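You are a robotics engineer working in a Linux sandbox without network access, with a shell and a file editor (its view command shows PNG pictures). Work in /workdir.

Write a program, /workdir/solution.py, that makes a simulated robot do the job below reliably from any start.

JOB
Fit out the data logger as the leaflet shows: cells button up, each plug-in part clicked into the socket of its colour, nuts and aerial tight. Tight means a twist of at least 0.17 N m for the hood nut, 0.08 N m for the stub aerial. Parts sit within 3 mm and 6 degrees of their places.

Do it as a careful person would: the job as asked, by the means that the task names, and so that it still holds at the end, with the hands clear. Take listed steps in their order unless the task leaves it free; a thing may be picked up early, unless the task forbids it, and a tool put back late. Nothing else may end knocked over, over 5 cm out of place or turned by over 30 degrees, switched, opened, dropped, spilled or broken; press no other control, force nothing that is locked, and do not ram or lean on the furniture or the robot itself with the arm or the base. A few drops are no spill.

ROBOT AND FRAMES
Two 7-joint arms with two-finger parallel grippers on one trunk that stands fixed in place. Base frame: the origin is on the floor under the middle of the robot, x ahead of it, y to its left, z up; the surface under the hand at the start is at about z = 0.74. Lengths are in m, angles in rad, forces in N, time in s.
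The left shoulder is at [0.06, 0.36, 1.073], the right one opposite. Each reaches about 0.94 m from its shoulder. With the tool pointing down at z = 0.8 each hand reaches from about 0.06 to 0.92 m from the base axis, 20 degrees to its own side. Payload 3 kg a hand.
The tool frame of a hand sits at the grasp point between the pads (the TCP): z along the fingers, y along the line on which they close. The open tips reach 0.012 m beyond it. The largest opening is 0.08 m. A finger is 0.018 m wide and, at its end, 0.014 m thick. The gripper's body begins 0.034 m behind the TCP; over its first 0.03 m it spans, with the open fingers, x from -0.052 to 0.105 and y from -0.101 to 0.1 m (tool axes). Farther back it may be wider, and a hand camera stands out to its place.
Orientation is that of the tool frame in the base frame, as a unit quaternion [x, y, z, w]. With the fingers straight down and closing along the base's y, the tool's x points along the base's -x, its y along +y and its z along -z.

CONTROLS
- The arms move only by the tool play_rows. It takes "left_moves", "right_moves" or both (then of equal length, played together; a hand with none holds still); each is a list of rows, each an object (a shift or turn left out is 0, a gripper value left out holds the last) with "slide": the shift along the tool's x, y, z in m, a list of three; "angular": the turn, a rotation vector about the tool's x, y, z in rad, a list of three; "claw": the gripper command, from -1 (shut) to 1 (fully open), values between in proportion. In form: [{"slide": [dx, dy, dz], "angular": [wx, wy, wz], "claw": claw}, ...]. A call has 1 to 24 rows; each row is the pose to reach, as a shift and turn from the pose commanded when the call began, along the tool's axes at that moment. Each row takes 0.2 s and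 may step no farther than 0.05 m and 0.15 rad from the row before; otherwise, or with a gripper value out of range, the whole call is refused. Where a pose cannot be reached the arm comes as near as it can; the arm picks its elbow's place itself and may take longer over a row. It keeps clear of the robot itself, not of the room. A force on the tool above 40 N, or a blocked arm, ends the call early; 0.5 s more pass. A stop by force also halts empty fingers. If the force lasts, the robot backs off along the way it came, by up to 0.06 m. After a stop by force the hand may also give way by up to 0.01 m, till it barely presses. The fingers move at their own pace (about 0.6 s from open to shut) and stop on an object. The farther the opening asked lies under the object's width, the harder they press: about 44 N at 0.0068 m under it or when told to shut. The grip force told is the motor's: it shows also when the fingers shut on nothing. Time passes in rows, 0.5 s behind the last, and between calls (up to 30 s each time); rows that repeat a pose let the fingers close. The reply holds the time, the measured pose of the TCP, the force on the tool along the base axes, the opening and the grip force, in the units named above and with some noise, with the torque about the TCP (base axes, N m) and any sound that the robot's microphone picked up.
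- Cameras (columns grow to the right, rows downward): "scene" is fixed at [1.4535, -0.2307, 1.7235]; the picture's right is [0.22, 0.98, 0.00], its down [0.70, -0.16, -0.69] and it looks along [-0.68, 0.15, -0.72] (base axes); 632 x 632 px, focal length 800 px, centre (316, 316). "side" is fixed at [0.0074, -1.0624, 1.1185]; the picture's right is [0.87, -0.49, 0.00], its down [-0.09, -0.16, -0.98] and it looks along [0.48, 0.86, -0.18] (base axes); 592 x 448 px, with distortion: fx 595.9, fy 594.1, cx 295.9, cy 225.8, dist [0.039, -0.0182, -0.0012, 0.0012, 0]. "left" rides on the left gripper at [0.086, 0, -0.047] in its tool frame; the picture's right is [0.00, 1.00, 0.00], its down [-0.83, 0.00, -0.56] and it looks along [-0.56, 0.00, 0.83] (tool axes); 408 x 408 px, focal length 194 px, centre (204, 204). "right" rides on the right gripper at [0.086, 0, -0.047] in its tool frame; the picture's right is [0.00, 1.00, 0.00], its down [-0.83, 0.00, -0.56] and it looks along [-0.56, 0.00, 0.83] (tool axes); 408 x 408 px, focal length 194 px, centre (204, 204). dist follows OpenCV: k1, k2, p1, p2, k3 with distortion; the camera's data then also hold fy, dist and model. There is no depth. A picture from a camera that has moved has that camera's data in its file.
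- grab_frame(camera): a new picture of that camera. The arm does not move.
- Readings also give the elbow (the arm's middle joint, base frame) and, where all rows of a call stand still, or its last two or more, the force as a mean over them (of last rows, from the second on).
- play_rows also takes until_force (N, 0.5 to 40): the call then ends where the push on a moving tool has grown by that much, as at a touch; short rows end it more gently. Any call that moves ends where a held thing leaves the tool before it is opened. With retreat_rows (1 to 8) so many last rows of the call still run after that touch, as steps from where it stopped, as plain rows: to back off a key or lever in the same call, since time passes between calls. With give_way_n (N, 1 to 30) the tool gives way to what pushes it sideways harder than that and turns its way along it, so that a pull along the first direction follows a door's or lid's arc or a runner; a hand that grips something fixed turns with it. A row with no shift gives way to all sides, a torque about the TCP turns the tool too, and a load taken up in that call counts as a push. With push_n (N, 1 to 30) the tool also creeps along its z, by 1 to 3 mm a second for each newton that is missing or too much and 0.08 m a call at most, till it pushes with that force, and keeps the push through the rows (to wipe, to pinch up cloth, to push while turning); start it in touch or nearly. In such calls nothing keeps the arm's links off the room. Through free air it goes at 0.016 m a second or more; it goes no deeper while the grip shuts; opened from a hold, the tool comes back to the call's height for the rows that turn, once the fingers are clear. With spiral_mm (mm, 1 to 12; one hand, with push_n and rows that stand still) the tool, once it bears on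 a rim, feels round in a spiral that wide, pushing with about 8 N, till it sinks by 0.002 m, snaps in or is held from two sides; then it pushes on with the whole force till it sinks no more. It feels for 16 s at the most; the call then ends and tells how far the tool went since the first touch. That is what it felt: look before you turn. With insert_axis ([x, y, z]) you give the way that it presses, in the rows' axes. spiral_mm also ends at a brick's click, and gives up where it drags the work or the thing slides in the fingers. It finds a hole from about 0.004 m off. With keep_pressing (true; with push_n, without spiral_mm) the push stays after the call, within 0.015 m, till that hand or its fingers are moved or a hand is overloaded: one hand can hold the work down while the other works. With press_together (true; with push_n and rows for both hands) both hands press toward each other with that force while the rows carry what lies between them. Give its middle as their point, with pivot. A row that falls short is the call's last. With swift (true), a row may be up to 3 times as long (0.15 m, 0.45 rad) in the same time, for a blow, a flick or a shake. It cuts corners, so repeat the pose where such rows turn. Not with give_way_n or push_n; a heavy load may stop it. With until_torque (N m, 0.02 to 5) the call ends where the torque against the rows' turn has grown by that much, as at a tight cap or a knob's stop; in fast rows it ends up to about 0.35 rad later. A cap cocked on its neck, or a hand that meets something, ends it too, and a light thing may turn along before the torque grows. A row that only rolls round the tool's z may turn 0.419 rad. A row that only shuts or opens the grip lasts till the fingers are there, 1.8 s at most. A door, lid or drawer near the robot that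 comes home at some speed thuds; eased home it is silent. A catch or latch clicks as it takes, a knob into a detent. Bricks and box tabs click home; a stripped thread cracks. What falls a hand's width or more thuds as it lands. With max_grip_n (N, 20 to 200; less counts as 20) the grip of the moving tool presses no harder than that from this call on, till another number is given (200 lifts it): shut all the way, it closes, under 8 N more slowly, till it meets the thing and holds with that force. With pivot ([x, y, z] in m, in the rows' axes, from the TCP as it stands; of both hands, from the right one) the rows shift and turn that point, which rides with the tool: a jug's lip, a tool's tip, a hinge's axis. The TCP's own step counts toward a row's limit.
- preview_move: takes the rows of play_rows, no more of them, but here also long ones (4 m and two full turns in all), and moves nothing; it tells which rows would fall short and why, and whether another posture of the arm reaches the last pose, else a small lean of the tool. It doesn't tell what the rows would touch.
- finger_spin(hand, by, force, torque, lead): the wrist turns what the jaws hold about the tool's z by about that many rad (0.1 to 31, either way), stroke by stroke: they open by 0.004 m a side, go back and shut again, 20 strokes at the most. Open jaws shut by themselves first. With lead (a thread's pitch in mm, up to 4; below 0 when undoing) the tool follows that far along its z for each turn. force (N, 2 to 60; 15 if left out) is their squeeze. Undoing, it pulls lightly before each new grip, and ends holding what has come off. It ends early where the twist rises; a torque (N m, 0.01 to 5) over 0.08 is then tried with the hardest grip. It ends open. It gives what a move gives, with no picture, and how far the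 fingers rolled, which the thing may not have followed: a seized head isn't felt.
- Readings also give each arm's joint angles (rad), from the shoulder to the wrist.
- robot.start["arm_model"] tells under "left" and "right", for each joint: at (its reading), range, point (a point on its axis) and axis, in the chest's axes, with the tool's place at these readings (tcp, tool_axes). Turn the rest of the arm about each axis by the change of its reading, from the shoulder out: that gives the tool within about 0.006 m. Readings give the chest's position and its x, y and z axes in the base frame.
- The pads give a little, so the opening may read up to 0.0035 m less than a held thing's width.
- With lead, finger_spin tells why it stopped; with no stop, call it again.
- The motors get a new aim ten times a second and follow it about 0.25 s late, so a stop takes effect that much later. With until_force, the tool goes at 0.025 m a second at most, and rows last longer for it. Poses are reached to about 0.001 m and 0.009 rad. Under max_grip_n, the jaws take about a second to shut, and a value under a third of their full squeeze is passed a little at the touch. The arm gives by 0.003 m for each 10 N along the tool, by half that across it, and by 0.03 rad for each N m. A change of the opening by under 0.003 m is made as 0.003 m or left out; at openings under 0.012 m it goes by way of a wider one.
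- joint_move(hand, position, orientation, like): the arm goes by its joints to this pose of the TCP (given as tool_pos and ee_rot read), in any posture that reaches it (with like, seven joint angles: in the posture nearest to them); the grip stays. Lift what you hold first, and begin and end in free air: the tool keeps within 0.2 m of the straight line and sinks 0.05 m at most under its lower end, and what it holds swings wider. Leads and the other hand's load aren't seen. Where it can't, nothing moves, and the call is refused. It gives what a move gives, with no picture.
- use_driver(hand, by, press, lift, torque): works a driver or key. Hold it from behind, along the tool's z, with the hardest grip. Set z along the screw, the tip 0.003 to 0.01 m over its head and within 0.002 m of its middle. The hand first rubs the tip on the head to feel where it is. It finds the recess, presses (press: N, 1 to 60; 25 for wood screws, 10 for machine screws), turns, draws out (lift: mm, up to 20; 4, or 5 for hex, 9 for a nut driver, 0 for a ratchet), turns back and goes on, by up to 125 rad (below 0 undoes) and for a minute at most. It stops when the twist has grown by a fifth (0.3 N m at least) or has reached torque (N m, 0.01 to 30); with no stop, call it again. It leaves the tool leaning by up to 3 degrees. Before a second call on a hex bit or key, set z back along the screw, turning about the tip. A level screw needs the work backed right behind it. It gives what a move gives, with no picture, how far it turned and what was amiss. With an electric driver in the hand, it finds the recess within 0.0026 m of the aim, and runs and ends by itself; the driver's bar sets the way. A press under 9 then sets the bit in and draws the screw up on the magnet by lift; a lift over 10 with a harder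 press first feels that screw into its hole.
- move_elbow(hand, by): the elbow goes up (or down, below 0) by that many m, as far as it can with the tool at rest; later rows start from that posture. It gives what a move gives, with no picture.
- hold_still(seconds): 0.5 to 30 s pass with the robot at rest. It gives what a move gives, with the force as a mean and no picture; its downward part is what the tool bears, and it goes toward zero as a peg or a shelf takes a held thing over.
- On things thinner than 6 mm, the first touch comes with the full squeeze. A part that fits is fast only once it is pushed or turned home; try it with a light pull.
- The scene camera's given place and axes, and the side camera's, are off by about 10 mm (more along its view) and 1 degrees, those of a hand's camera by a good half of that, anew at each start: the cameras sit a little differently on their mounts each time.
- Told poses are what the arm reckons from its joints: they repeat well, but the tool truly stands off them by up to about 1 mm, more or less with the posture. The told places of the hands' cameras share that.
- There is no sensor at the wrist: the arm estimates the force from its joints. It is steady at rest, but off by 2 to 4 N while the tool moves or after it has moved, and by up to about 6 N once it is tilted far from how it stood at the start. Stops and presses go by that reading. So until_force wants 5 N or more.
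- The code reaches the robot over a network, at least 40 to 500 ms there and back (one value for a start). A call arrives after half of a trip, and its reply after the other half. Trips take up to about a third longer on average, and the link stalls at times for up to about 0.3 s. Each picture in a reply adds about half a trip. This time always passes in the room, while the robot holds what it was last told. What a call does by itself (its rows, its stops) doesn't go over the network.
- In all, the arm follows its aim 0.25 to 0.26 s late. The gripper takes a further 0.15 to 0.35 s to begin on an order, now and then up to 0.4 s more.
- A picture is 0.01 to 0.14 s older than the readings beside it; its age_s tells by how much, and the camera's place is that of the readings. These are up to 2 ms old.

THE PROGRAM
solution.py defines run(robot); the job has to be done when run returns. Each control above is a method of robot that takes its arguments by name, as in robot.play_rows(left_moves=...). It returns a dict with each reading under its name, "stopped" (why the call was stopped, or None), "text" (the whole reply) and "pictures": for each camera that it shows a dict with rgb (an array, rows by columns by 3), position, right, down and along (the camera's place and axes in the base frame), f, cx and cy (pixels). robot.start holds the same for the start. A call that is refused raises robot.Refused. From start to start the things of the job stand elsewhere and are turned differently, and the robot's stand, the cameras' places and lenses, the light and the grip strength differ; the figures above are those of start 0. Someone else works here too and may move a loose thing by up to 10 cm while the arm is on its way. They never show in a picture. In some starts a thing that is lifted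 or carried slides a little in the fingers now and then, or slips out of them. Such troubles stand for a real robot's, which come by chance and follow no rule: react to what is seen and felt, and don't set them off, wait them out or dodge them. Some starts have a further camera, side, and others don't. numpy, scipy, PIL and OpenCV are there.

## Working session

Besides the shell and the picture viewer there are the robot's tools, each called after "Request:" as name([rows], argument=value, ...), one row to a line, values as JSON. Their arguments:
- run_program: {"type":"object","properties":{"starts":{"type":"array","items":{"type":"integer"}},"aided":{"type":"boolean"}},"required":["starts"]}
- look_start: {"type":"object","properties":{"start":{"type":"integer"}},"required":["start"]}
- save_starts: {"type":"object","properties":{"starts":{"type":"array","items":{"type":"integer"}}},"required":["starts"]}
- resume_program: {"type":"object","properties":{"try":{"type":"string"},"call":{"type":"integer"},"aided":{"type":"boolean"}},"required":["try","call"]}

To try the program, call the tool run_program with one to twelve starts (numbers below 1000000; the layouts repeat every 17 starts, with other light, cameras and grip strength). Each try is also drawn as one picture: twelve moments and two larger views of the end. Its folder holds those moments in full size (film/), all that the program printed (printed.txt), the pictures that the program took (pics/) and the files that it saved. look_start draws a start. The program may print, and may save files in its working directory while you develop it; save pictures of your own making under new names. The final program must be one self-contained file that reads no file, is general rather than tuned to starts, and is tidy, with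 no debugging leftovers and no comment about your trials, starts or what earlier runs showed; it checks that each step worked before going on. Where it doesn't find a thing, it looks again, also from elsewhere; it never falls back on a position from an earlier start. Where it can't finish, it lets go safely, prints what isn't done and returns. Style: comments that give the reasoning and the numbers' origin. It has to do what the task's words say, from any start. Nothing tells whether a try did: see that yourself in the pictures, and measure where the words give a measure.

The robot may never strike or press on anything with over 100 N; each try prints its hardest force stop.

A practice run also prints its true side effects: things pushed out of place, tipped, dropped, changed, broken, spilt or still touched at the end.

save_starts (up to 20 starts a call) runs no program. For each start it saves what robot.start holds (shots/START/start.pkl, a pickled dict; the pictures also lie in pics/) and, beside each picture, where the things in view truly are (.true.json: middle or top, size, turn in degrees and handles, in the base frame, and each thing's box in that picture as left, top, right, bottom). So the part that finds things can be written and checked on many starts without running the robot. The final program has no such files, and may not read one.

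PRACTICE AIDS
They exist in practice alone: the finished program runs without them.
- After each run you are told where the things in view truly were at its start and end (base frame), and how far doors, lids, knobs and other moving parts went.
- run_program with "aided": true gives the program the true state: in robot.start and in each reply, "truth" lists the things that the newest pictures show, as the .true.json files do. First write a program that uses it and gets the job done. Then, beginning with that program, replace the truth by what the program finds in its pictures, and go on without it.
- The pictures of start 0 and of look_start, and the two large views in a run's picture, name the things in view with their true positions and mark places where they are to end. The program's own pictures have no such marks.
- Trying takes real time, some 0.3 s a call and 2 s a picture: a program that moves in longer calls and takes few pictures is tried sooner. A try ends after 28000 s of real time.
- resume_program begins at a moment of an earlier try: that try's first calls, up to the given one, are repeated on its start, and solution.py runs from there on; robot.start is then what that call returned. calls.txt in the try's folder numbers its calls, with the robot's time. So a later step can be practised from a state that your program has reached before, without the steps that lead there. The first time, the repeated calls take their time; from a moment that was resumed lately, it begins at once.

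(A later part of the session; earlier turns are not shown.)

```bash
cd /workdir; cat src/g_search.py; cat devwrap.py
```

```text
# ---------------------------------------------------------------- finding the loose parts

TONES = np.array([[1 / 3, 1 / 3, 1 / 3], [1, -1, 0], [-0.5, -0.5, 1]], np.float32)
NAMES = list(COLOURS)
# What else a surface of a colour may look like, in shade or with a gloss.
LOOKALIKES = {"white": ("silver",), "black": ("silver",), "green": ("black",)}
EDGE_WORTH = 4 * MM   # a length of edge counts as much as a strip of colour this wide
PRESENT = 0.15        # a part that is there has a quality of about 0.3 to 0.6, a bare place about 0


class Part(Thing):
    """A loose thing of a known kind."""

    def __init__(self, kind, pose):
        super().__init__(kind.shape, pose)
        self.kind, self.name = kind, kind.name
        self.moves = 0   # how often it has been put down elsewhere


class HeightMap:
    """The highest point over each square millimetre of the table."""

    ORIGIN, SIZE = np.array([0.1, -0.8]), np.array([1100, 1600])

    def __init__(self, kit, pieces, margin=0.0):
        """Each piece, given by its corners, grows by the margin sideways and by half of it upward."""
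        self.heights = np.full(self.SIZE[::-1], kit[2, 3] - MAT_THICKNESS, np.float32)
        pieces = [carry(kit, MAT.corners)] + [corners + margin / 2 * Z for corners in pieces]
        for corners in sorted(pieces, key=lambda corners: corners[:, 2].max()):
            outline = cv2.convexHull(np.round((corners[:, :2] - self.ORIGIN) / MM).astype(np.int32))
            cv2.fillConvexPoly(self.heights, outline, corners[:, 2].max())
            if margin:
                cv2.polylines(self.heights, [outline], True, corners[:, 2].max(), round(2 * margin / MM))

    def under(self, points):
        cells = np.clip((points[..., :2] - self.ORIGIN) / MM + 0.5, 0, self.SIZE - 1).astype(int)
        return self.heights[cells[..., 1], cells[..., 0]]

    def air(self, points):
        """How far the lowest of the points is above what lies under it."""
        return np.min(points[..., 2] - self.under(points), -1)


def misfit(tones, name):
    """Negative log-likelihood of each pixel under a colour: its own share, and the colour's breadth."""
    light, spread_of_light, *tint = COLOURS[name]
    depth = np.hypot(*tint)
    hue = np.array(tint, np.float32) / depth if depth else np.array([0, 1], np.float32)
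    # Shading and gloss change how deep a colour is much more than its hue.
    sigmas = spread_of_light, 0.035 + 0.17 * depth, 0.025 + 0.06 * depth
    squares = (((tones[..., 0] - light) / sigmas[0]) ** 2
               + ((tones[..., 1:] @ hue - depth) / sigmas[1]) ** 2
               + ((tones[..., 1] * hue[1] - tones[..., 2] * hue[0]) / sigmas[2]) ** 2)
    return 4.5 * np.log1p(squares / 6).astype(np.float32), np.log(np.prod(sigmas))


class Evidence:
    """How much each pixel of a view speaks for (up to 1) or against (-1) each colour and edge."""

    def __init__(self, view, kit, known):
        self.view = view
        width, height = view.size
        pixels = np.dstack(np.meshgrid(np.arange(width), np.arange(height)))
        camera = inverse(kit) @ view.camera
        rays = np.dstack([(pixels - view.centre) / view.f, np.ones((height, width))]) @ camera[:3, :3].T
        ground = camera[:3, 3] - rays * camera[2, 3] / np.minimum(rays[..., 2:], -1e-3)
        on_mat, on_table = MAT.gap(ground - 5 * MM * Z) < 0, TABLE.gap(ground - 15 * MM * Z) < 0
        hand = self.covered(view.hand.pieces())
        tones = self.tones(on_mat, on_table & ~hand & ~self.covered(pieces_of(known)))
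        own, breadths = zip(*(misfit(tones, name) for name in NAMES))
        misfits = np.dstack(own) + np.float32(breadths)
        near = np.ones((7, 7), np.uint8)
        bare = np.minimum(misfits[..., NAMES.index("mat")] + 9 * cv2.erode(np.uint8(~on_mat), near),
                          misfits[..., NAMES.index("table")] + 9 * cv2.erode(np.uint8(on_mat), near))
        rival = np.minimum(bare, misfits[..., NAMES.index("white"):].min(2) + 2)
        # A pixel that suits a colour well says little against it, even if it suits the table better.
        self.colours = np.tanh(np.maximum(rival[..., None] - misfits, -0.7 * np.dstack(own)) / 2)
        # The structure tensor, scaled so that a clear edge gives 0.7 across itself, a blank -0.3.
        dx, dy = (cv2.Sobel(tones, cv2.CV_32F, *order, scale=1 / 8) for order in ((1, 0), (0, 1)))
        tensor = np.dstack([np.sum(a * b, 2) for a, b in ((dx, dx), (dx, dy), (dy, dy))])
        tensor /= tensor[..., :1] + tensor[..., 2:] + 0.05 ** 2
        self.edges = cv2.GaussianBlur(tensor, (0, 0), 0.8) - np.float32([0.3, 0, 0.3])
        self.weights = np.float32(~hand & view.within(pixels, 1)) * np.where(on_table, 1, 0.3)
        for thing in known:
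            self.explain(thing)

    def tones(self, on_mat, on_ground):
        """The picture's tones with the camera's cast, the exposure and soft shadows taken out."""
        tones = np.log(self.view.rgb + 8) @ TONES.T
        expected = np.where(on_mat[..., None], np.delete(COLOURS["mat"], 1), 0)
        offsets, arm = (tones - expected).astype(np.float32), self.view.arm
        if on_ground.mean() > 0.1 or arm.light is None:
            arm.light = np.median(offsets[on_ground], 0)
        offsets -= arm.light
        bare = on_ground & np.all(abs(offsets) < (0.5, 0.06, 0.08), 2)
        sums = np.dstack([offsets * bare[..., None], bare]).astype(np.float32)
        sums = cv2.GaussianBlur(cv2.resize(sums, (51, 51), interpolation=cv2.INTER_AREA), (0, 0), 3)
        shade = cv2.resize(sums[..., :3] / (sums[..., 3:] + 0.02), tones.shape[1::-1])
        return tones - arm.light - shade

    def covered(self, pieces):
        mask = np.zeros(self.view.size[::-1], np.uint8)
        for corners in pieces:
            cv2.fillConvexPoly(mask, self.view.outline(corners), 1)
        return cv2.dilate(mask, np.ones((5, 5), np.uint8)) > 0

    def explain(self, thing):
        """Where a known thing shows, its own colours and edges are no evidence for another."""
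        solids = list(zip(thing.shape.solids, thing.pieces()))
        for colour in {solid.colour for solid, _ in solids}:
            mask = self.covered(corners for solid, corners in solids if solid.colour == colour)
            for name in (colour, *LOOKALIKES.get(colour, ("white", "silver", "black"))):
                channel = self.colours[..., NAMES.index(name)]
                np.minimum(channel, 0, out=channel, where=mask)
            self.edges[mask & (self.weights > 0.4)] *= 0.5
            np.minimum(self.weights, 0.4, out=self.weights, where=mask)

    def lookup(self, pixels):
        """Flat indices of the pixels, and how much each of them counts."""
        column, row = np.moveaxis(np.clip(pixels + 0.5, 0, self.view.size - 1).astype(int), -1, 0)
        index = row * self.view.size[0] + column
        return index, self.weights.ravel()[index]

    def score(self, shape, poses):
        """For each pose: the area that speaks for the shape there, and all the area in sight."""
        view = self.view
        if not view.within(view.project(poses[:, :3, 3]), -60).any():
            return np.zeros((2, len(poses)))
        skins, areas, edges, lengths = shape.aspects
        local = inverse(view.camera) @ poses
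        axes, places = local[:, :3, :3].transpose(0, 2, 1), local[:, None, :3, 3]
        eyes = -(axes @ places.transpose(0, 2, 1))[..., 0] - shape.middle
        aspect = np.argmax(eyes @ DIRECTIONS.T, 1)
        skin, edge = skins[aspect], edges[aspect]
        index, seen = self.lookup(view.pixels(shape.skin[0][skin] @ axes + places))
        colour = self.colours.reshape(-1, len(NAMES))[index, shape.skin[3][skin]]
        total, whole = (areas[aspect] * np.sum(seen * value, 1) for value in (colour, 1))
        points = shape.points[edge] @ axes + places
        pixels = view.pixels(points)
        u, v = np.moveaxis(unit(view.pixels(points + 0.1 * MM * shape.tangents[edge] @ axes) - pixels), -1, 0)
        index, seen = self.lookup(pixels)
        xx, xy, yy = np.moveaxis(self.edges.reshape(-1, 3)[index], -1, 0)
        across = xx * v * v - 2 * xy * u * v + yy * u * u
        worth = lengths[aspect] * EDGE_WORTH
        nearness = 0.2 / max(np.linalg.norm(eyes.mean(0)), 0.1)
        return nearness * np.array([total + worth * np.sum(seen * across, 1),
                                    whole + worth * np.sum(seen, 1)])


def frames(places, axes):
    poses = np.tile(np.eye(4), (len(places), 1, 1))
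    poses[:, :3, 3], poses[:, :3, :3] = places, axes
    return poses


def all_nudged(poses, steps):
    return frames(poses[..., :3, 3] + steps[:, :3],
                  Rotation.from_rotvec(steps[:, 3:]).as_matrix() @ poses[..., :3, :3])


def apart(places, spacing):
    """The places without those that lie near an earlier one."""
    return [place for i, place in enumerate(places)
            if np.all(np.linalg.norm(places[:i, :2] - place[:2], axis=1) > spacing)]


class Search:
    """Looks for parts in several views at once, among known things and over a floor."""

    def __init__(self, views, kit, known, floor):
        self.views, self.kit, self.known, self.floor = views, kit, list(known), floor
        self.evidence = [Evidence(view, kit, known) for view in views]
        self.chance = np.random.default_rng(0)

    def score(self, shape, poses):
        return sum(evidence.score(shape, poses) for evidence in self.evidence)

    def quality(self, part):
        total, whole = self.score(part.kind.sign, part.pose[None])[:, 0]
        return total / (whole + 50 * MM ** 2)

    def blobs(self, kind, colour, height, middle, reach, count):
        """Places at a height over the floor where the views agree on a colour, best first."""
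        steps = [np.arange(-r, r, 3 * MM) for r in np.broadcast_to(reach, 2)]
        points = np.dstack([*np.meshgrid(*steps), np.zeros((len(steps[1]), len(steps[0])))]) + middle
        points[..., 2] = self.floor.under(points) + height
        votes, voters = 0, 0
        for evidence in self.evidence:
            index, seen = evidence.lookup(evidence.view.project(points))
            votes += seen * evidence.colours.reshape(-1, len(NAMES))[index, NAMES.index(colour)]
            voters += seen
        votes = np.maximum(votes / (voters + 1.5), 0)
        if kind is not HOOD:
            votes[ASIDE.gap(carry(inverse(self.kit), points)) < 60 * MM] = 0
        votes = cv2.GaussianBlur(votes, (0, 0), 12 if kind is BOARD else 1.3)
        peaks = (votes > 0.04) & (votes == cv2.dilate(votes, np.ones((9, 9))))
        return points[peaks][np.argsort(-votes[peaks])[:count]]

    def air(self, kind, poses):
        return self.floor.air(kind.sign.bulk @ poses[:, :3, :3].transpose(0, 2, 1)
                              + poses[:, None, :3, 3]) - kind.perch

    def merit(self, kind, poses, falling):
        """Scores poses after lifting them out of the floor, or letting them fall onto it.

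        A part that leans or floats needs something under it, which is rare: that costs a share.
        """
        air = self.air(kind, poses)
        sink = np.where(falling, air, np.minimum(air, 0))
        poses[:, 2, 3] -= sink
        oddness = np.minimum(kind.lean(poses[:, 2, :3]) / (20 * DEG), 1) + (air - sink) / (20 * MM)
        return self.score(kind.sign, poses)[0] * (1 - 0.12 * np.minimum(oddness, 4))

    def climb(self, kind, poses):
        """Improves the best few poses by ever smaller random steps; gives the best."""
        scores, climbers, radius = self.merit(kind, poses, True), [], kind.sign.radius
        for _ in range(5):
            climbers.append(poses[scores.argmax()])
            scores[np.einsum("nij,ij->n", poses[:, :3, :3], climbers[-1][:3, :3]) > 2.5] = -np.inf
        climbers, count = np.array(climbers), 40
        sigmas = np.r_[[0.2 * radius] * 2, 3 * MM, [0.02 if kind.is_large else 0.25] * 2, 0.2]
        for size in np.geomspace(1, 2.5 * MM / radius, 16 if kind.is_large else 10):
            steps = self.chance.normal(size=(len(climbers) * count, 6)) * size * sigmas
            steps[self.chance.random(len(steps)) < 0.5, 3:5] = 0
            steps[::count] = 0
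            tried = all_nudged(np.repeat(climbers, count, 0), steps)
            scores = self.merit(kind, tried, np.arange(len(tried)) % 2).reshape(-1, count)
            climbers = tried[scores.argmax(1) + count * np.arange(len(scores))]
            climbers = climbers[np.argsort(-scores.max(1))[:5 if size > 0.4 else 2]]
        return climbers[0]

    def around(self, kind, place):
        """The best pose of a kind near a place, trying each way that it can lie."""
        attitudes = [turn(yaw * Z) @ rest for rest in kind.rests for yaw in np.arange(0, 360, 20) * DEG
                     if yaw == 0 or not (kind.is_round and abs(rest[2, 2]) > 0.99)]
        offsets = np.array(list(itertools.product(range(-2, 3), range(-2, 3), (0,))))
        places = place + offsets[np.sum(offsets ** 2, 1) < 8] * 0.25 * kind.sign.radius
        return self.climb(kind, frames(np.repeat(places, len(attitudes), 0),
                                       np.tile(attitudes, (len(places), 1, 1))))

    def find(self, kinds, middle, reach):
        """Finds a part for each of the kinds; the clearest are taken first and then explained away.

        The board and the hood bear the others' colours, so they come first. Colours leave no doubt.
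        Black things differ in shape. White and silver may hardly show against the table: they are
        sought last, and also beside every black tongue.
        """
        found, wanted = [], list(kinds)
        for rank in range(4):
            tried = []
            for kind in dict.fromkeys(wanted):
                if rank == (0 if kind.is_large else {"black": 2, "white": 3, "silver": 3}.get(kind.colour, 1)):
                    clues = [(kind.colour, kind.perch + 8 * MM)]
                    clues += [(kind.colour, 22 * MM), ("black", 6 * MM)] * (rank == 3)
                    count = (3, wanted.count(kind) + 1, 8, 4)[rank]
                    places = np.vstack([self.blobs(kind, *clue, middle, reach, count) for clue in clues])
                    tried += [(kind, self.around(kind, place)) for place in apart(places, 8 * MM)]
            while tried := [(kind, pose) for kind, pose in tried if kind in wanted]:
                scores = [self.merit(kind, pose[None], False)[0] for kind, pose in tried]
                part = Part(*tried.pop(np.argmax(scores)))
                if self.quality(part) > PRESENT:
                    self.polish(part)
                    found.append(part)
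                    wanted.remove(part.kind)
        return found

    def polish(self, part):
        """Fits a found part to the edges, lying flat if it nearly does, and adds it to the known."""
        kind, part.quality = part.kind, self.quality(part)
        fit_edges(part, self.views, leeway(3, 10), self.known, (5, 3, 2) if kind.is_large else (2, 1.5))
        if kind.lean(part.pose[2, :3]) < (2 if kind is HOOD else 7) * DEG:
            part.pose = levelled(kind, part.pose)
            fit_edges(part, self.views, leeway(2, (0.1, 0.1, 10)), self.known, (1.5,))
        self.known.append(part)
        for evidence in self.evidence:
            evidence.explain(part)

    def track(self, part, shifts, turns, axes=np.eye(3)):
        """Follows a part that may be off by so many mm and degrees; tells whether it is there."""
        anchor, prior = part.pose, leeway(shifts, turns, axes)
        scatter, best = np.linalg.cholesky(np.linalg.inv(prior)), np.zeros(6)
        whole = self.score(part.kind.sign, anchor[None])[1, 0] + 50 * MM ** 2
        for size in (1.5, 0.7, 0.3):
            steps = best + np.vstack([np.zeros(6), self.chance.normal(size=(300, 6)) @ scatter.T * size])
            scores = self.score(part.kind.sign, all_nudged(anchor, steps))[0] / whole
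            best = steps[np.argmax(scores - 0.008 * np.sum(steps @ prior * steps, 1))]
        part.pose = nudged(anchor, best)
        fit_edges(part, self.views, prior, self.known, anchor=anchor)
        part.quality = self.quality(part)
        return part.quality > PRESENT / 2


def levelled(kind, pose):
    """The pose turned about its origin into the nearest way of lying still."""
    up = pose[2, :3]
    ups = [sign * rest[2] for rest in kind.rests for sign in (1, -1)]
    if kind.is_round:
        ups = [unit(up * (1, 1, 0)) * np.hypot(*rest[2, :2]) + rest[2, 2] * Z for rest in kind.rests]
    return pose @ frame(axes=swing(max(ups, key=lambda other: other @ up), up))


# ================= development harness (not part of the final program)
import pickle, time as _time, traceback, os
np.set_printoptions(precision=1, suppress=True, linewidth=200)
class _D: robot=None; truth=None; log=None; calls=0; job=None; pics=0; t=0; rec=[]
def L(*a): print(f'[{_D.t:6.1f} c{_D.calls} p{_D.pics}]',*a,file=_D.log,flush=True)
_KN={'lithium cell':CELL,'desiccant canister':CANISTER,'blade fuse':MODULES[2],'memory module':MODULES[1],'radio module':MODULES[0],'hood nut':NUT,'circuit board':BOARD,'logger hood':HOOD}
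def _err(p):
    if not _D.truth or not hasattr(p,'kind'): return ''
    c=[t for t in _D.truth if _KN.get(t['name']) is p.kind or (t['name']=='terminal plug' and p.kind in PLUGS)]
    if not c: return ''
    mid=carry(p.pose,p.shape.middle); t=min(c,key=lambda t:np.linalg.norm(t['centre']-mid))
    return f" ERR {(mid-t['centre'])*1000} tilt {angle_between(p.pose[:3,2],Z)/DEG:.0f}/{t['tilt']}"
def _d6(d): return np.r_[d[:3]*1000,d[3:]/DEG]
class _Proxy:
    def __init__(s,r): s._r=r; s.start=r.start; s.Refused=r.Refused
    def __getattr__(s,n):
        f=getattr(s._r,n)
        def g(**k):
            _D.calls+=1
            try: r=f(**k)
            except s._r.Refused as e: L('REFUSED',n,str(e)[:300]); _D.rec.append((n,str(e))); raise
            rr={a:b for a,b in r.items() if a not in('pictures',)}
            if n=='grab_frame':
                _D.pics+=1; _D.truth=r.get('truth')
                rr['pictures']={c:{**p,'rgb':cv2.imencode('.png',np.asarray(p['rgb']))[1]} for c,p in r['pictures'].items() if c==k['camera']}
            else: _D.t=r['time_s']
            _D.rec.append((n,rr)); pickle.dump((n,rr),_D.recf); _D.recf.flush()
            extra=[l for l in r['text'].split('\n') if any(w in l for w in('heard','went since','rolled','felt','short','note'))]
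            opts={a:b for a,b in k.items() if not a.endswith('_moves') and a not in('seconds','camera','max_grip_n','insert_axis')}
            if r['stopped'] or extra or (opts and list(opts)!=['until_force']):
                h=k.get('hand') or ('left' if 'left_moves' in k else 'right')
                L('   call',n,opts,'->',r['stopped'],extra,np.array(r[h+'_tool_pos'])*1000,'F',r[h+'_contact_force'],'w',r[h+'_width'])
            return r
        return g
def _wrap(cls,name,after=None,before=None):
    f=getattr(cls,name)
    def g(self,*a,**k):
        pre=before(self,*a,**k) if before else None
        try: r=f(self,*a,**k)
        except Trouble as e:
            if not getattr(e,'seen',0): e.seen=1; L('TROUBLE in',name,':',e)
            raise
        if after: after(self,r,pre,*a,**k)
        return r
    setattr(cls,name,g)
def _pl(p):
    if p.arm is None: return 'NONE'
    g=p.grasp; l,y=lean_and_yaw(g.pose)
    return f'{g.part.name} {p.arm.name} {p.role} cost {p.cost:.1f}/{g.cost:.1f} yaw {y/DEG:.0f} lean {np.linalg.norm(l)/DEG:.0f} w {g.width*1000:.0f}/{g.opening*1000:.0f} at {g.pose[:3,3]*1000}'
def _pp(p): return f'{p.name} {p.place*1000} q {getattr(p,"quality",0):.2f}{_err(p)}'
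_wrap(Search,'track',lambda s,r,pre,p,sh,tu,axes=np.eye(3):L('   track',p.name,'moved',_d6(np.kron(np.eye(2),axes).T@difference(p.pose,pre)),f'q {p.quality:.2f}',_err(p)),lambda s,p,*a:p.pose)
_wrap(Workshop,'inspect',lambda s,r,pre,p:L('  inspect',len(r),_pp(p),'moved',round(distance(pre,p.pose)*1000,1)),lambda s,p:p.pose)
_wrap(Workshop,'survey',lambda s,r,pre,*a:[L('  survey',len(s.loose),'of',len(a[0]))]+[L('     ',f'{p.name} {p.place*1000} tilt {angle_between(p.pose[:3,2],Z)/DEG:.0f} q {p.quality:.2f}') for p in s.loose if not s.fitted or p.quality<0.3 or p.kind is s.todo[0].kind])
_wrap(Workshop,'calibrate',lambda s,r,pre,a:L('  calibrate',a.name,len(r),difference(a.mount,a.told_mount)*1000,s.base.place*1000))
_wrap(Job,'pick',lambda s,r,pre,a,g,v:L('  picked w',a.width),lambda s,a,g,v:L('  pick',_pl(_D.plans.get(id(g)))))
_D.plans={}
_wrap(Job,'plan',lambda s,r,pre,*a:_D.plans.__setitem__(id(r.grasp),r))
_wrap(Job,'hand_over',lambda s,r,pre,*a:L('  handed over w',r.width))
_wrap(Job,'park',lambda s,r,pre,a:L('  parked',_pp(s.loose[-1])))
_wrap(Job,'press',lambda s,r,pre,a,st,seat:L('  press: before',pre,'after',((a.pose@a.hold)[:3,3]-seat[:3,3])*1000),lambda s,a,st,seat:((a.pose@a.hold)[:3,3]-seat[:3,3])*1000)
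_wrap(Job,'confirm',lambda s,r,pre,a,p,st,seat:L('  FITTED',st.name,(p.place-seat[:3,3])*1000))
for _n in('fit','tighten','fetch','recover','travel'): _wrap(Job if _n!='travel' else Workshop,_n)
_KINDS=[s.kind for s in STEPS]
def _snap(j):
    L('STEP',j.todo[0].name,f'cpu {_time.process_time():.0f}')
    st=dict(base=j.base.pose,todo=len(j.todo),loose=[(_KINDS.index(p.kind),p.pose,p.moves) for p in j.loose],fitted=[(_KINDS.index(p.kind),p.pose,0) for p in j.fitted],
            arms=[{k:v for k,v in a.__dict__.items() if k not in('rig','held')} for a in j.arms],calls=_D.calls,reading={k:v for k,v in j.rig.reading.items() if k!='pictures'})
    pickle.dump(st,open(f'state{_D.calls:04}.pkl','wb'))
_wrap(Job,'advance',None,_snap)
def _restore(robot,st):
    j=Job.__new__(Job); j.rig=Rig.__new__(Rig); j.rig.robot=robot; j.rig.reading=st['reading']; j.arms=j.rig.arms=[Arm.__new__(Arm) for _ in range(2)]
    for a,d in zip(j.arms,st['arms']): a.__dict__.update(d); a.rig=j.rig; a.held=None
    j.base=Thing(BASE,st['base']); j.todo=list(STEPS[len(STEPS)-st['todo']:]); j.doubted=None
    def mk(i,p,m): q=Part(_KINDS[i],p); q.moves=m; return q
    j.loose=[mk(*x) for x in st['loose']]; j.fitted=[mk(*x) for x in st['fitted']]
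    return j
_run=run
def run(robot):
    _D.log=open('log.txt','w'); _D.recf=open('rec.pkl','wb')
    pickle.dump({k:v for k,v in robot.start.items()},_D.recf)
    robot=_Proxy(robot)
    try:
        if robot.start.get('time_s',1)>0:
            st=pickle.load(open('/workdir/resume.pkl','rb')); _D.calls=st['calls']; j=_restore(robot,st)
            j.rig.call('hold_still',seconds=0.5)
            if os.path.exists('/workdir/hook.py'): exec(open('/workdir/hook.py').read(),globals(),dict(j=j))
            else:
                try: j.finish()
                except Trouble as e: print('gave up',e)
                for a in j.arms: j.rest(a)
        else: _run(robot)
    except BaseException:
        L(traceback.format_exc()); print('CRASH',traceback.format_exc()[-300:])
    L('END',f'cpu {_time.process_time():.0f}')
```

```bash
cd /workdir; cat src/b_solids.py src/d_vision.py src/f_calib.py
```

```text
# ---------------------------------------------------------------- solids and shapes

class Solid:
    """A convex piece between two outlines with equally many corners (given in mm).

    A mark is only the upper outline, such as the rim of a hole. A plain solid takes up room,
    but its edges are not looked for.
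    """

    def __init__(self, lower, upper, colour, smooth=False, plain=False, mark=False):
        self.lower, self.upper = np.array(lower, float) * MM, np.array(upper, float) * MM
        self.colour, self.smooth, self.plain, self.mark = colour, smooth, plain, mark
        self.corners = np.vstack([self.lower, self.upper])
        self.middle = self.corners.mean(0)
        self.radius = np.linalg.norm(self.corners - self.middle, axis=1).max()
        along = np.roll(self.lower, -1, 0) - self.lower
        cap = np.cross(along[0], along[1])
        normals = unit(np.vstack([np.cross(along, self.upper - self.lower), cap, cap]))
        on_face = np.vstack([self.lower, self.lower[0], self.upper[0]])
        outward = np.sign(np.sum(normals * (on_face - self.middle), 1))
        self.normals = normals * outward[:, None]
        self.offsets = np.sum(self.normals * on_face, 1)

    def edges(self):
        """Each edge as (from, to, one face, other face, only seen as a silhouette)."""
        n = len(self.lower)
        for i in range(n):
            j = (i + 1) % n
            yield self.upper[i], self.upper[j], i, n + 1, False
            if not self.mark:
                yield self.lower[i], self.lower[j], i, n, False
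                yield self.lower[i], self.upper[i], i, (i - 1) % n, self.smooth

    def skin(self, spacing):
        """Points spread over the faces, each with its normal and the area it stands for."""
        n = len(self.lower)
        quads = [(self.lower[i], self.lower[(i + 1) % n], self.upper[i], self.upper[(i + 1) % n], i)
                 for i in range(n)]
        for face, rim in ((n, self.lower), (n + 1, self.upper)):
            hub = rim.mean(0)
            quads += ([(hub, hub, rim[i], rim[(i + 2) % n], face) for i in range(0, n, 2)]
                      if self.smooth else [(rim[0], rim[1], rim[3], rim[2], face)])
        for a, b, c, d, face in quads:
            for v in spread(np.linalg.norm(c - a), spacing):
                left, right = a + v * (c - a), b + v * (d - b)
                across = spread(np.linalg.norm(right - left), spacing)
                count = len(across) * len(spread(np.linalg.norm(c - a), spacing))
                area = np.linalg.norm(np.cross(right - left, c - a)) / count
                for u in across:
                    yield np.r_[left + u * (right - left), self.normals[face], area]

    def gap(self, points):
        """How far the points lie outside (below 0: inside); a little short near corners."""
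        return (points @ self.normals.T - self.offsets).max(-1)

    def hides(self, points, eye):
        """Which points lie behind or inside this solid, as seen from the eye."""
        height = points @ self.normals.T - self.offsets + 0.25 * MM
        rate = (eye - points) @ self.normals.T
        crossing = -height / np.where(abs(rate) < 1e-12, 1e-12, rate)
        enters = np.where(rate < 0, crossing, 0).max(1)
        leaves = np.where(rate >= 0, crossing, 1).min(1)
        return leaves > np.maximum(enters, 0)


def spread(length, spacing):
    """Fractions of a length, evenly spread and about that far apart."""
    count = max(1, round(length / spacing))
    return (np.arange(count) + 0.5) / count


def box(x, y, z, colour, at=(0, 0), foot=None, foot_at=None, **flags):
    """A block x by y from z[0] up to z[1]; foot is its lower outline where that differs."""
    def outline(size, middle, height):
        return [(middle[0] + i * size[0] / 2, middle[1] + j * size[1] / 2, height)
                for i, j in ((-1, -1), (1, -1), (1, 1), (-1, 1))]
    return Solid(outline(foot or (x, y), foot_at or at, z[0]), outline((x, y), at, z[1]),
                 colour, **flags)


def rod(diameter, z, colour, at=(0, 0), foot=None, **flags):
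    """An upright cylinder, or a cone where the foot's diameter differs."""
    angles = np.arange(20) * np.pi / 10

    def outline(d, height):
        r = d / 2 * 1.006  # a 20-sided outline then lies as much outside the circle as inside
        return np.c_[at[0] + r * np.cos(angles), at[1] + r * np.sin(angles), np.full(20, height)]
    return Solid(outline(foot or diameter, z[0]), outline(diameter, z[1]), colour,
                 smooth=True, **flags)


def sphere_directions(count):
    """Evenly spread directions, along a golden-angle spiral."""
    heights = 1 - 2 * (np.arange(count) + 0.5) / count
    angles, radii = np.arange(count) * np.pi * (3 - 5 ** 0.5), np.sqrt(1 - heights ** 2)
    return np.c_[radii * np.cos(angles), radii * np.sin(angles), heights]


DIRECTIONS = sphere_directions(300)


class Shape:
    """A rigid thing made of solids, with points along its edges and over its skin."""

    def __init__(self, solids, spacing=3 * MM):
        self.solids, self.spacing = [s for s in solids if not s.mark], spacing
        self.corners = np.vstack([s.corners for s in self.solids])
        self.middle = (self.corners.min(0) + self.corners.max(0)) / 2
        self.radius = np.linalg.norm(self.corners - self.middle, axis=1).max()
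        rows = [np.r_[a + t * (b - a), unit(b - a), solid.normals[one], solid.normals[other],
                      smooth, np.linalg.norm(b - a) / len(spread(np.linalg.norm(b - a), spacing / 2))]
                for solid in solids if not solid.plain
                for a, b, one, other, smooth in solid.edges()
                for t in spread(np.linalg.norm(b - a), spacing / 2)]
        rows = np.reshape(rows, (-1, 14))
        self.points, self.tangents, self.one, self.other = np.split(rows[:, :12], 4, axis=1)
        self.smooth, self.lengths = rows[:, 12] > 0, rows[:, 13]

    def gap(self, points):
        return np.min([s.gap(points) for s in self.solids], 0)

    def hides(self, points, eye):
        hidden = np.zeros(len(points), bool)
        sight = unit(points - eye)
        for solid in self.solids:
            to_middle = solid.middle - eye
            near = to_middle @ to_middle - (sight @ to_middle) ** 2 < solid.radius ** 2
            if near.any():
                hidden[near] |= solid.hides(points[near], eye)
        return hidden

    def visible_edges(self, eye):
        """Indices of the edge points seen from the eye, and which of them are silhouette."""
        sight = eye - self.points
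        one, other = np.sum(sight * self.one, 1) > 0, np.sum(sight * self.other, 1) > 0
        seen = np.flatnonzero(np.where(self.smooth, one != other, one | other))
        seen = seen[~self.hides(self.points[seen], eye)]
        return seen, (one != other)[seen]

    @cached_property
    def skin(self):
        """Outer surface: points, normals, areas and indices into COLOURS."""
        rows = np.array([np.r_[row, list(COLOURS).index(solid.colour)] for solid in self.solids
                         for row in solid.skin(self.spacing)])
        rows = rows[self.gap(rows[:, :3] + 0.1 * MM * rows[:, 3:6]) > 0]
        return rows[:, :3], rows[:, 3:6], rows[:, 6], rows[:, 7].astype(int)

    @cached_property
    def bulk(self):
        """Enough points of the shape to tell where it touches down."""
        points = self.skin[0]
        return np.vstack([self.corners, points[::1 + len(points) // (300 if self.radius > 50 * MM else 20)]])

    @cached_property
    def aspects(self):
        """What shows from each of DIRECTIONS, so that many poses can be scored at once.

        Gives a sample of skin points and one of edge points, with the area and the length that
        each point of them stands for.
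        """
        points, normals, areas, _ = self.skin
        count, aspects = 64, []
        for direction in DIRECTIONS:
            eye = self.middle + direction * max(0.15, 2 * self.radius)
            shown = np.maximum(np.sum(unit(eye - points) * normals, 1), 0) * areas
            shown[self.hides(points, eye)] = 0
            seen, outline = self.visible_edges(eye)
            # Edges between two faces of one colour are often too faint to count fully.
            lengths = self.lengths[seen] * np.where(outline, 1, 0.4) * np.linalg.norm(
                np.cross(self.tangents[seen], direction), axis=1)
            aspects.append((evenly(shown, count), shown.sum() / count,
                            seen[evenly(lengths, count)], lengths.sum() / count))
        return [np.array(column) for column in zip(*aspects)]


def evenly(weights, count):
    """Picks so many indices, each as often as its weight deserves."""
    return np.searchsorted(np.cumsum(weights), (np.arange(count) + 0.5) / count * weights.sum())


# ---------------------------------------------------------------- pictures

# Each material in logarithms, against the bare table beside it: brightness, its spread,
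# redness (red over green) and blueness (blue over the other two). Measured in close-ups.
COLOURS = {"mat": (-0.6, 0.16, -0.1, 0.22), "table": (-0.02, 0.1, 0, 0), "clear": (-0.5, 0.6, -0.03, 0.08),
           "white": (0.05, 0.22, 0, 0.02), "silver": (-0.25, 0.35, 0, 0.02), "black": (-1.1, 0.3, -0.01, 0.06),
           "red": (-0.5, 0.3, 0.78, -0.42), "yellow": (-0.25, 0.3, 0.12, -0.92),
           "blue": (-0.25, 0.3, -0.41, 0.56), "pink": (-0.15, 0.3, 0.46, 0.09),
           "purple": (-0.75, 0.3, 0.27, 0.48), "orange": (-0.45, 0.3, 0.42, -0.77),
           "gold": (-0.1, 0.4, 0.15, -0.6), "green": (-0.75, 0.3, -0.6, -0.05)}


class Thing:
    """A shape at a pose in the base frame."""

    def __init__(self, shape, pose):
        self.shape, self.pose = shape, pose

    @property
    def place(self):
        return self.pose[:3, 3]

    def pieces(self):
        """The corners of each solid."""
        return [carry(self.pose, solid.corners) for solid in self.shape.solids]

    def hides(self, points, eye):
        back = inverse(self.pose)
        return self.shape.hides(carry(back, points), carry(back, eye))


def pieces_of(things):
    return [corners for thing in things for corners in thing.pieces()]


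def sample(image, pixels):
    """The image's values between its pixels, for an array of rows of (column, row) pairs."""
    return cv2.remap(image, pixels.astype(np.float32), None, cv2.INTER_LINEAR,
                     borderMode=cv2.BORDER_REPLICATE)


class View:
    """A picture from a hand camera."""

    def __init__(self, arm, picture):
        self.arm = arm
        # The camera's told axes have more digits than the tool's quaternion.
        axes = told_pose(picture)[:3, :3] @ arm.told_mount[:3, :3].T
        self.tool = frame(arm.pose[:3, 3], axes)
        self.hand = Thing(hand_shape(round(arm.width * 1e4)), self.tool)
        self.f, self.centre = picture["f"], np.array([picture["cx"], picture["cy"]]) - 0.5
        self.rgb = cv2.GaussianBlur(np.asarray(picture["rgb"], np.float32), (0, 0), 0.7)
        self.size = np.array(self.rgb.shape[1::-1])

    @property
    def camera(self):
        return self.tool @ self.arm.mount

    @property
    def eye(self):
        return self.camera[:3, 3]

    def pixels(self, local):
        """Where points given in the camera's frame show."""
        return local[..., :2] / np.maximum(local[..., 2:], 5 * MM) * self.f + self.centre

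    def project(self, points):
        return self.pixels(carry(inverse(self.camera), points))

    def within(self, pixels, border=4):
        return np.all((pixels > border) & (pixels < self.size - 1 - border), -1)

    def outline(self, corners):
        """The pixel outline of a convex piece, cut off where it reaches behind the camera."""
        local = carry(inverse(self.camera), corners) - 10 * MM * Z
        ahead, behind = local[local[:, 2] > 0], local[local[:, 2] <= 0, None]
        cuts = ahead + (behind - ahead) * ahead[:, 2:] / (ahead[:, 2:] - behind[..., 2:])
        pixels = self.pixels(np.vstack([ahead, cuts.reshape(-1, 3)]) + 10 * MM * Z)
        return cv2.convexHull(np.round(pixels).astype(np.int32)) if len(ahead) else -np.ones((3, 2), np.int32)

    def nearest_edges(self, points, tangents, reach):
        """Looks across each projected edge point for the edge in the picture.

        Gives the direction looked along, how many pixels off the edge lies and how sure it is.
        """
        pixels = self.project(points)
        along = unit(self.project(points + 0.1 * MM * tangents) - pixels)
        across = along[:, ::-1] * (-1, 1)
        steps = np.arange(-reach - 1, reach + 1.01, 0.5)
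        line = pixels[:, None] + steps[:, None] * across[:, None]
        profile = sum(sample(self.rgb, line + k * along[:, None]) for k in (-1, 0, 1)) / 3
        slope = np.linalg.norm(profile[:, 2:] - profile[:, :-2], axis=2)
        # The same contrast makes a smaller step in a dark place.
        strength = slope[:, 1:-1] / (0.04 * profile[:, 2:-2].mean(2) + 4)
        peak = (slope[:, 1:-1] >= slope[:, 2:]) & (slope[:, 1:-1] > slope[:, :-2])
        merit = peak * strength / (strength + 2) * np.exp(-(steps[2:-2] / reach) ** 2)
        rows, best = np.arange(len(points)), merit.argmax(1)
        before, top, after = (slope[rows, best + k] for k in range(3))
        fine = np.clip(0.25 * (before - after) / np.minimum(before - 2 * top + after, -1e-6), -1, 1)
        strength = strength[rows, best] * peak[rows, best]
        return across, steps[best + 2] + fine, strength ** 2 / (strength ** 2 + 1)


def edge_equations(thing, view, reach, screens):
    """For each visible edge point: its place, its pixel shift per metre, its offset and weight."""
    shape, eye = thing.shape, view.eye
    seen, outline = shape.visible_edges(carry(inverse(thing.pose), eye))
    points = carry(thing.pose, shape.points[seen])
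    keep = view.within(view.project(points))
    for screen in screens:
        if screen is not thing:
            keep &= ~screen.hides(points, eye)
    seen, outline, points = seen[keep], outline[keep], points[keep]
    if not len(seen):
        return points, points, np.zeros(0), np.zeros(0)
    tangents = shape.tangents[seen] @ thing.pose[:3, :3].T
    across, offsets, sure = view.nearest_edges(points, tangents, reach)
    local = carry(inverse(view.camera), points)
    rates = np.c_[across, -np.sum(across * local[:, :2], 1) / local[:, 2]] * view.f / local[:, 2:]
    # Neighbouring points share their errors: a stretch of about six pixels counts once.
    stretch = shape.lengths[seen] * np.linalg.norm(np.cross(tangents, unit(points - eye)), axis=1)
    weights = sure * np.where(outline, 1, 0.5) * np.minimum(stretch * view.f / local[:, 2] / 6, 1)
    return points, rates @ view.camera[:3, :3].T, offsets, weights


def robust_step(rows, offsets, weights, prior, drift, reach):
    """Least squares that discounts stray edges; prior and drift hold the unknowns near their start."""
    step = np.zeros(len(drift))
    for _ in range(6):
        trust = weights / (1 + ((offsets - rows @ step) / (0.3 * reach)) ** 2) / 0.5 ** 2
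        step = np.linalg.solve(rows.T @ (rows * trust[:, None]) + prior,
                               rows.T @ (offsets * trust) - prior @ drift)
    return step


def leeway(shifts, turns, axes=np.eye(3)):
    """Information matrix of a pose that may be off by so many mm and degrees along these axes."""
    sigmas = np.r_[np.broadcast_to(shifts, 3) * MM, np.broadcast_to(turns, 3) * DEG]
    both = np.kron(np.eye(2), axes)
    return both @ np.diag(sigmas ** -2.0) @ both.T


def fit_edges(thing, views, prior, screens=(), reaches=(3, 2, 1.5), anchor=None):
    """Moves the thing until its edges lie on those in the pictures."""
    anchor = thing.pose if anchor is None else anchor
    for reach in reaches:
        found = [edge_equations(thing, view, reach, [view.hand, *screens]) for view in views]
        points, rates, offsets, weights = map(np.concatenate, zip(*found))
        rows = np.c_[rates, np.cross(points - thing.pose[:3, 3], rates)]
        step = robust_step(rows, offsets, weights, prior, difference(thing.pose, anchor), reach)
        thing.pose = nudged(thing.pose, step)


def fit_mount(arm, base, views):
    """Fits the camera's place on the hand, and the base's pose, to the base and the pads.

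    Gives how many pixels the edges are typically off afterwards.
    """
    prior = np.zeros((12, 12))
    prior[:6, :6], prior[6:, 6:] = leeway(20, (0.05, 0.05, 5)), leeway(10, 1.5)
    anchor = base.pose
    for reach in (6, 5, 4, 3, 2, 2, 1.5, 1.5):
        found = []
        for view, on_hand in itertools.product(views, (False, True)):
            thing = view.hand if on_hand else base
            points, rates, offsets, weights = edge_equations(thing, view, reach, [view.hand])
            of_base = np.c_[rates, np.cross(points - base.pose[:3, 3], rates)] * (not on_hand)
            of_mount = -np.c_[rates, np.cross(points - view.eye, rates)]
            found.append((np.c_[of_base, of_mount @ np.kron(np.eye(2), view.tool[:3, :3])],
                          offsets, weights))
        drift = np.r_[difference(base.pose, anchor), difference(arm.mount, arm.told_mount)]
        rows, offsets, weights = map(np.concatenate, zip(*found))
        step = robust_step(rows, offsets, weights, prior, drift, reach)
        base.pose, arm.mount = nudged(base.pose, step[:6]), nudged(arm.mount, step[6:])
    return np.average(abs(offsets), weights=weights)


# ---------------------------------------------------------------- finding the kit

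TABLE_Z = 0.74   # "about", by the task; the fit of the base may move it a little


def relief(rgb):
    """Local contrast in brightness and in blueness, which the light hardly changes."""
    logs = np.log(rgb + 8)
    both = np.dstack([logs.mean(2), 1.5 * (logs[..., 2] - logs[..., 0])])
    return np.tanh(2 * (both - cv2.GaussianBlur(both, (0, 0), 7)))


def rough_kit(view):
    """Slides a drawing of the base over the picture, redrawn as from above; gives (match, pose)."""
    step, reach = 3 * MM, 160
    level = TABLE_Z + MAT_THICKNESS
    origin = np.array([0.65, 0.0]) - reach * step
    grid = np.dstack(np.meshgrid(*[np.arange(2 * reach)] * 2)) * step + origin
    pixels = view.project(np.dstack([grid, np.full(grid.shape[:2], level + 16 * MM)]))
    plan = sample(view.rgb, pixels)
    plan = relief(plan) * view.within(pixels, 0)[..., None]
    best = (-1, None)
    for yaw in np.arange(-30, 31, 3) * DEG:
        drawing = np.full((121, 81, 3), PAINT["mat"], np.float32)
        for solid in BASE.solids:
            corners = carry(spin(yaw * Z), solid.upper)[:, :2] / step + (40, 60)
            cv2.fillConvexPoly(drawing, np.round(corners * 8).astype(np.int32),
                               PAINT[solid.colour], shift=3)
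        match = cv2.matchTemplate(plan, relief(cv2.GaussianBlur(drawing, (0, 0), 1)), cv2.TM_CCOEFF_NORMED)
        _, top, _, corner = cv2.minMaxLoc(match)
        if top > best[0]:
            best = top, frame((*origin + step * np.add(corner, (40, 60)), level), turn(yaw * Z))
    return best


PAINT = dict(mat=(60, 75, 95), white=(150, 150, 145), black=(35, 35, 35), orange=(150, 80, 30), silver=(130, 130, 130))


def rough_mount(arm, views):
    """Shifts the camera on the hand until the dark pads lie where they show in all the views."""
    grey = cv2.GaussianBlur(np.mean([np.log(v.rgb.mean(2) + 8) for v in views], 0), (0, 0), 1)
    view, pads = views[0], views[0].hand.shape
    seen, outline = pads.visible_edges(arm.mount[:3, 3])
    seen = seen[outline]
    outward = unit(pads.one[seen] + pads.other[seen]) * 0.8 * MM
    best = arm.mount
    for span, count in ((14 * MM, 15), (2 * MM, 9)):
        shifts = np.array(list(itertools.product(np.linspace(-span, span, count), repeat=3)))
        inside, outside = (
            sample(grey, view.pixels((points - best[:3, 3] - shifts[:, None]) @ best[:3, :3]))
            for points in (pads.points[seen] - outward, pads.points[seen] + outward))
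        best = shift(*shifts[np.tanh(2 * (outside - inside)).sum(1).argmax()]) @ best
    arm.mount = best
```

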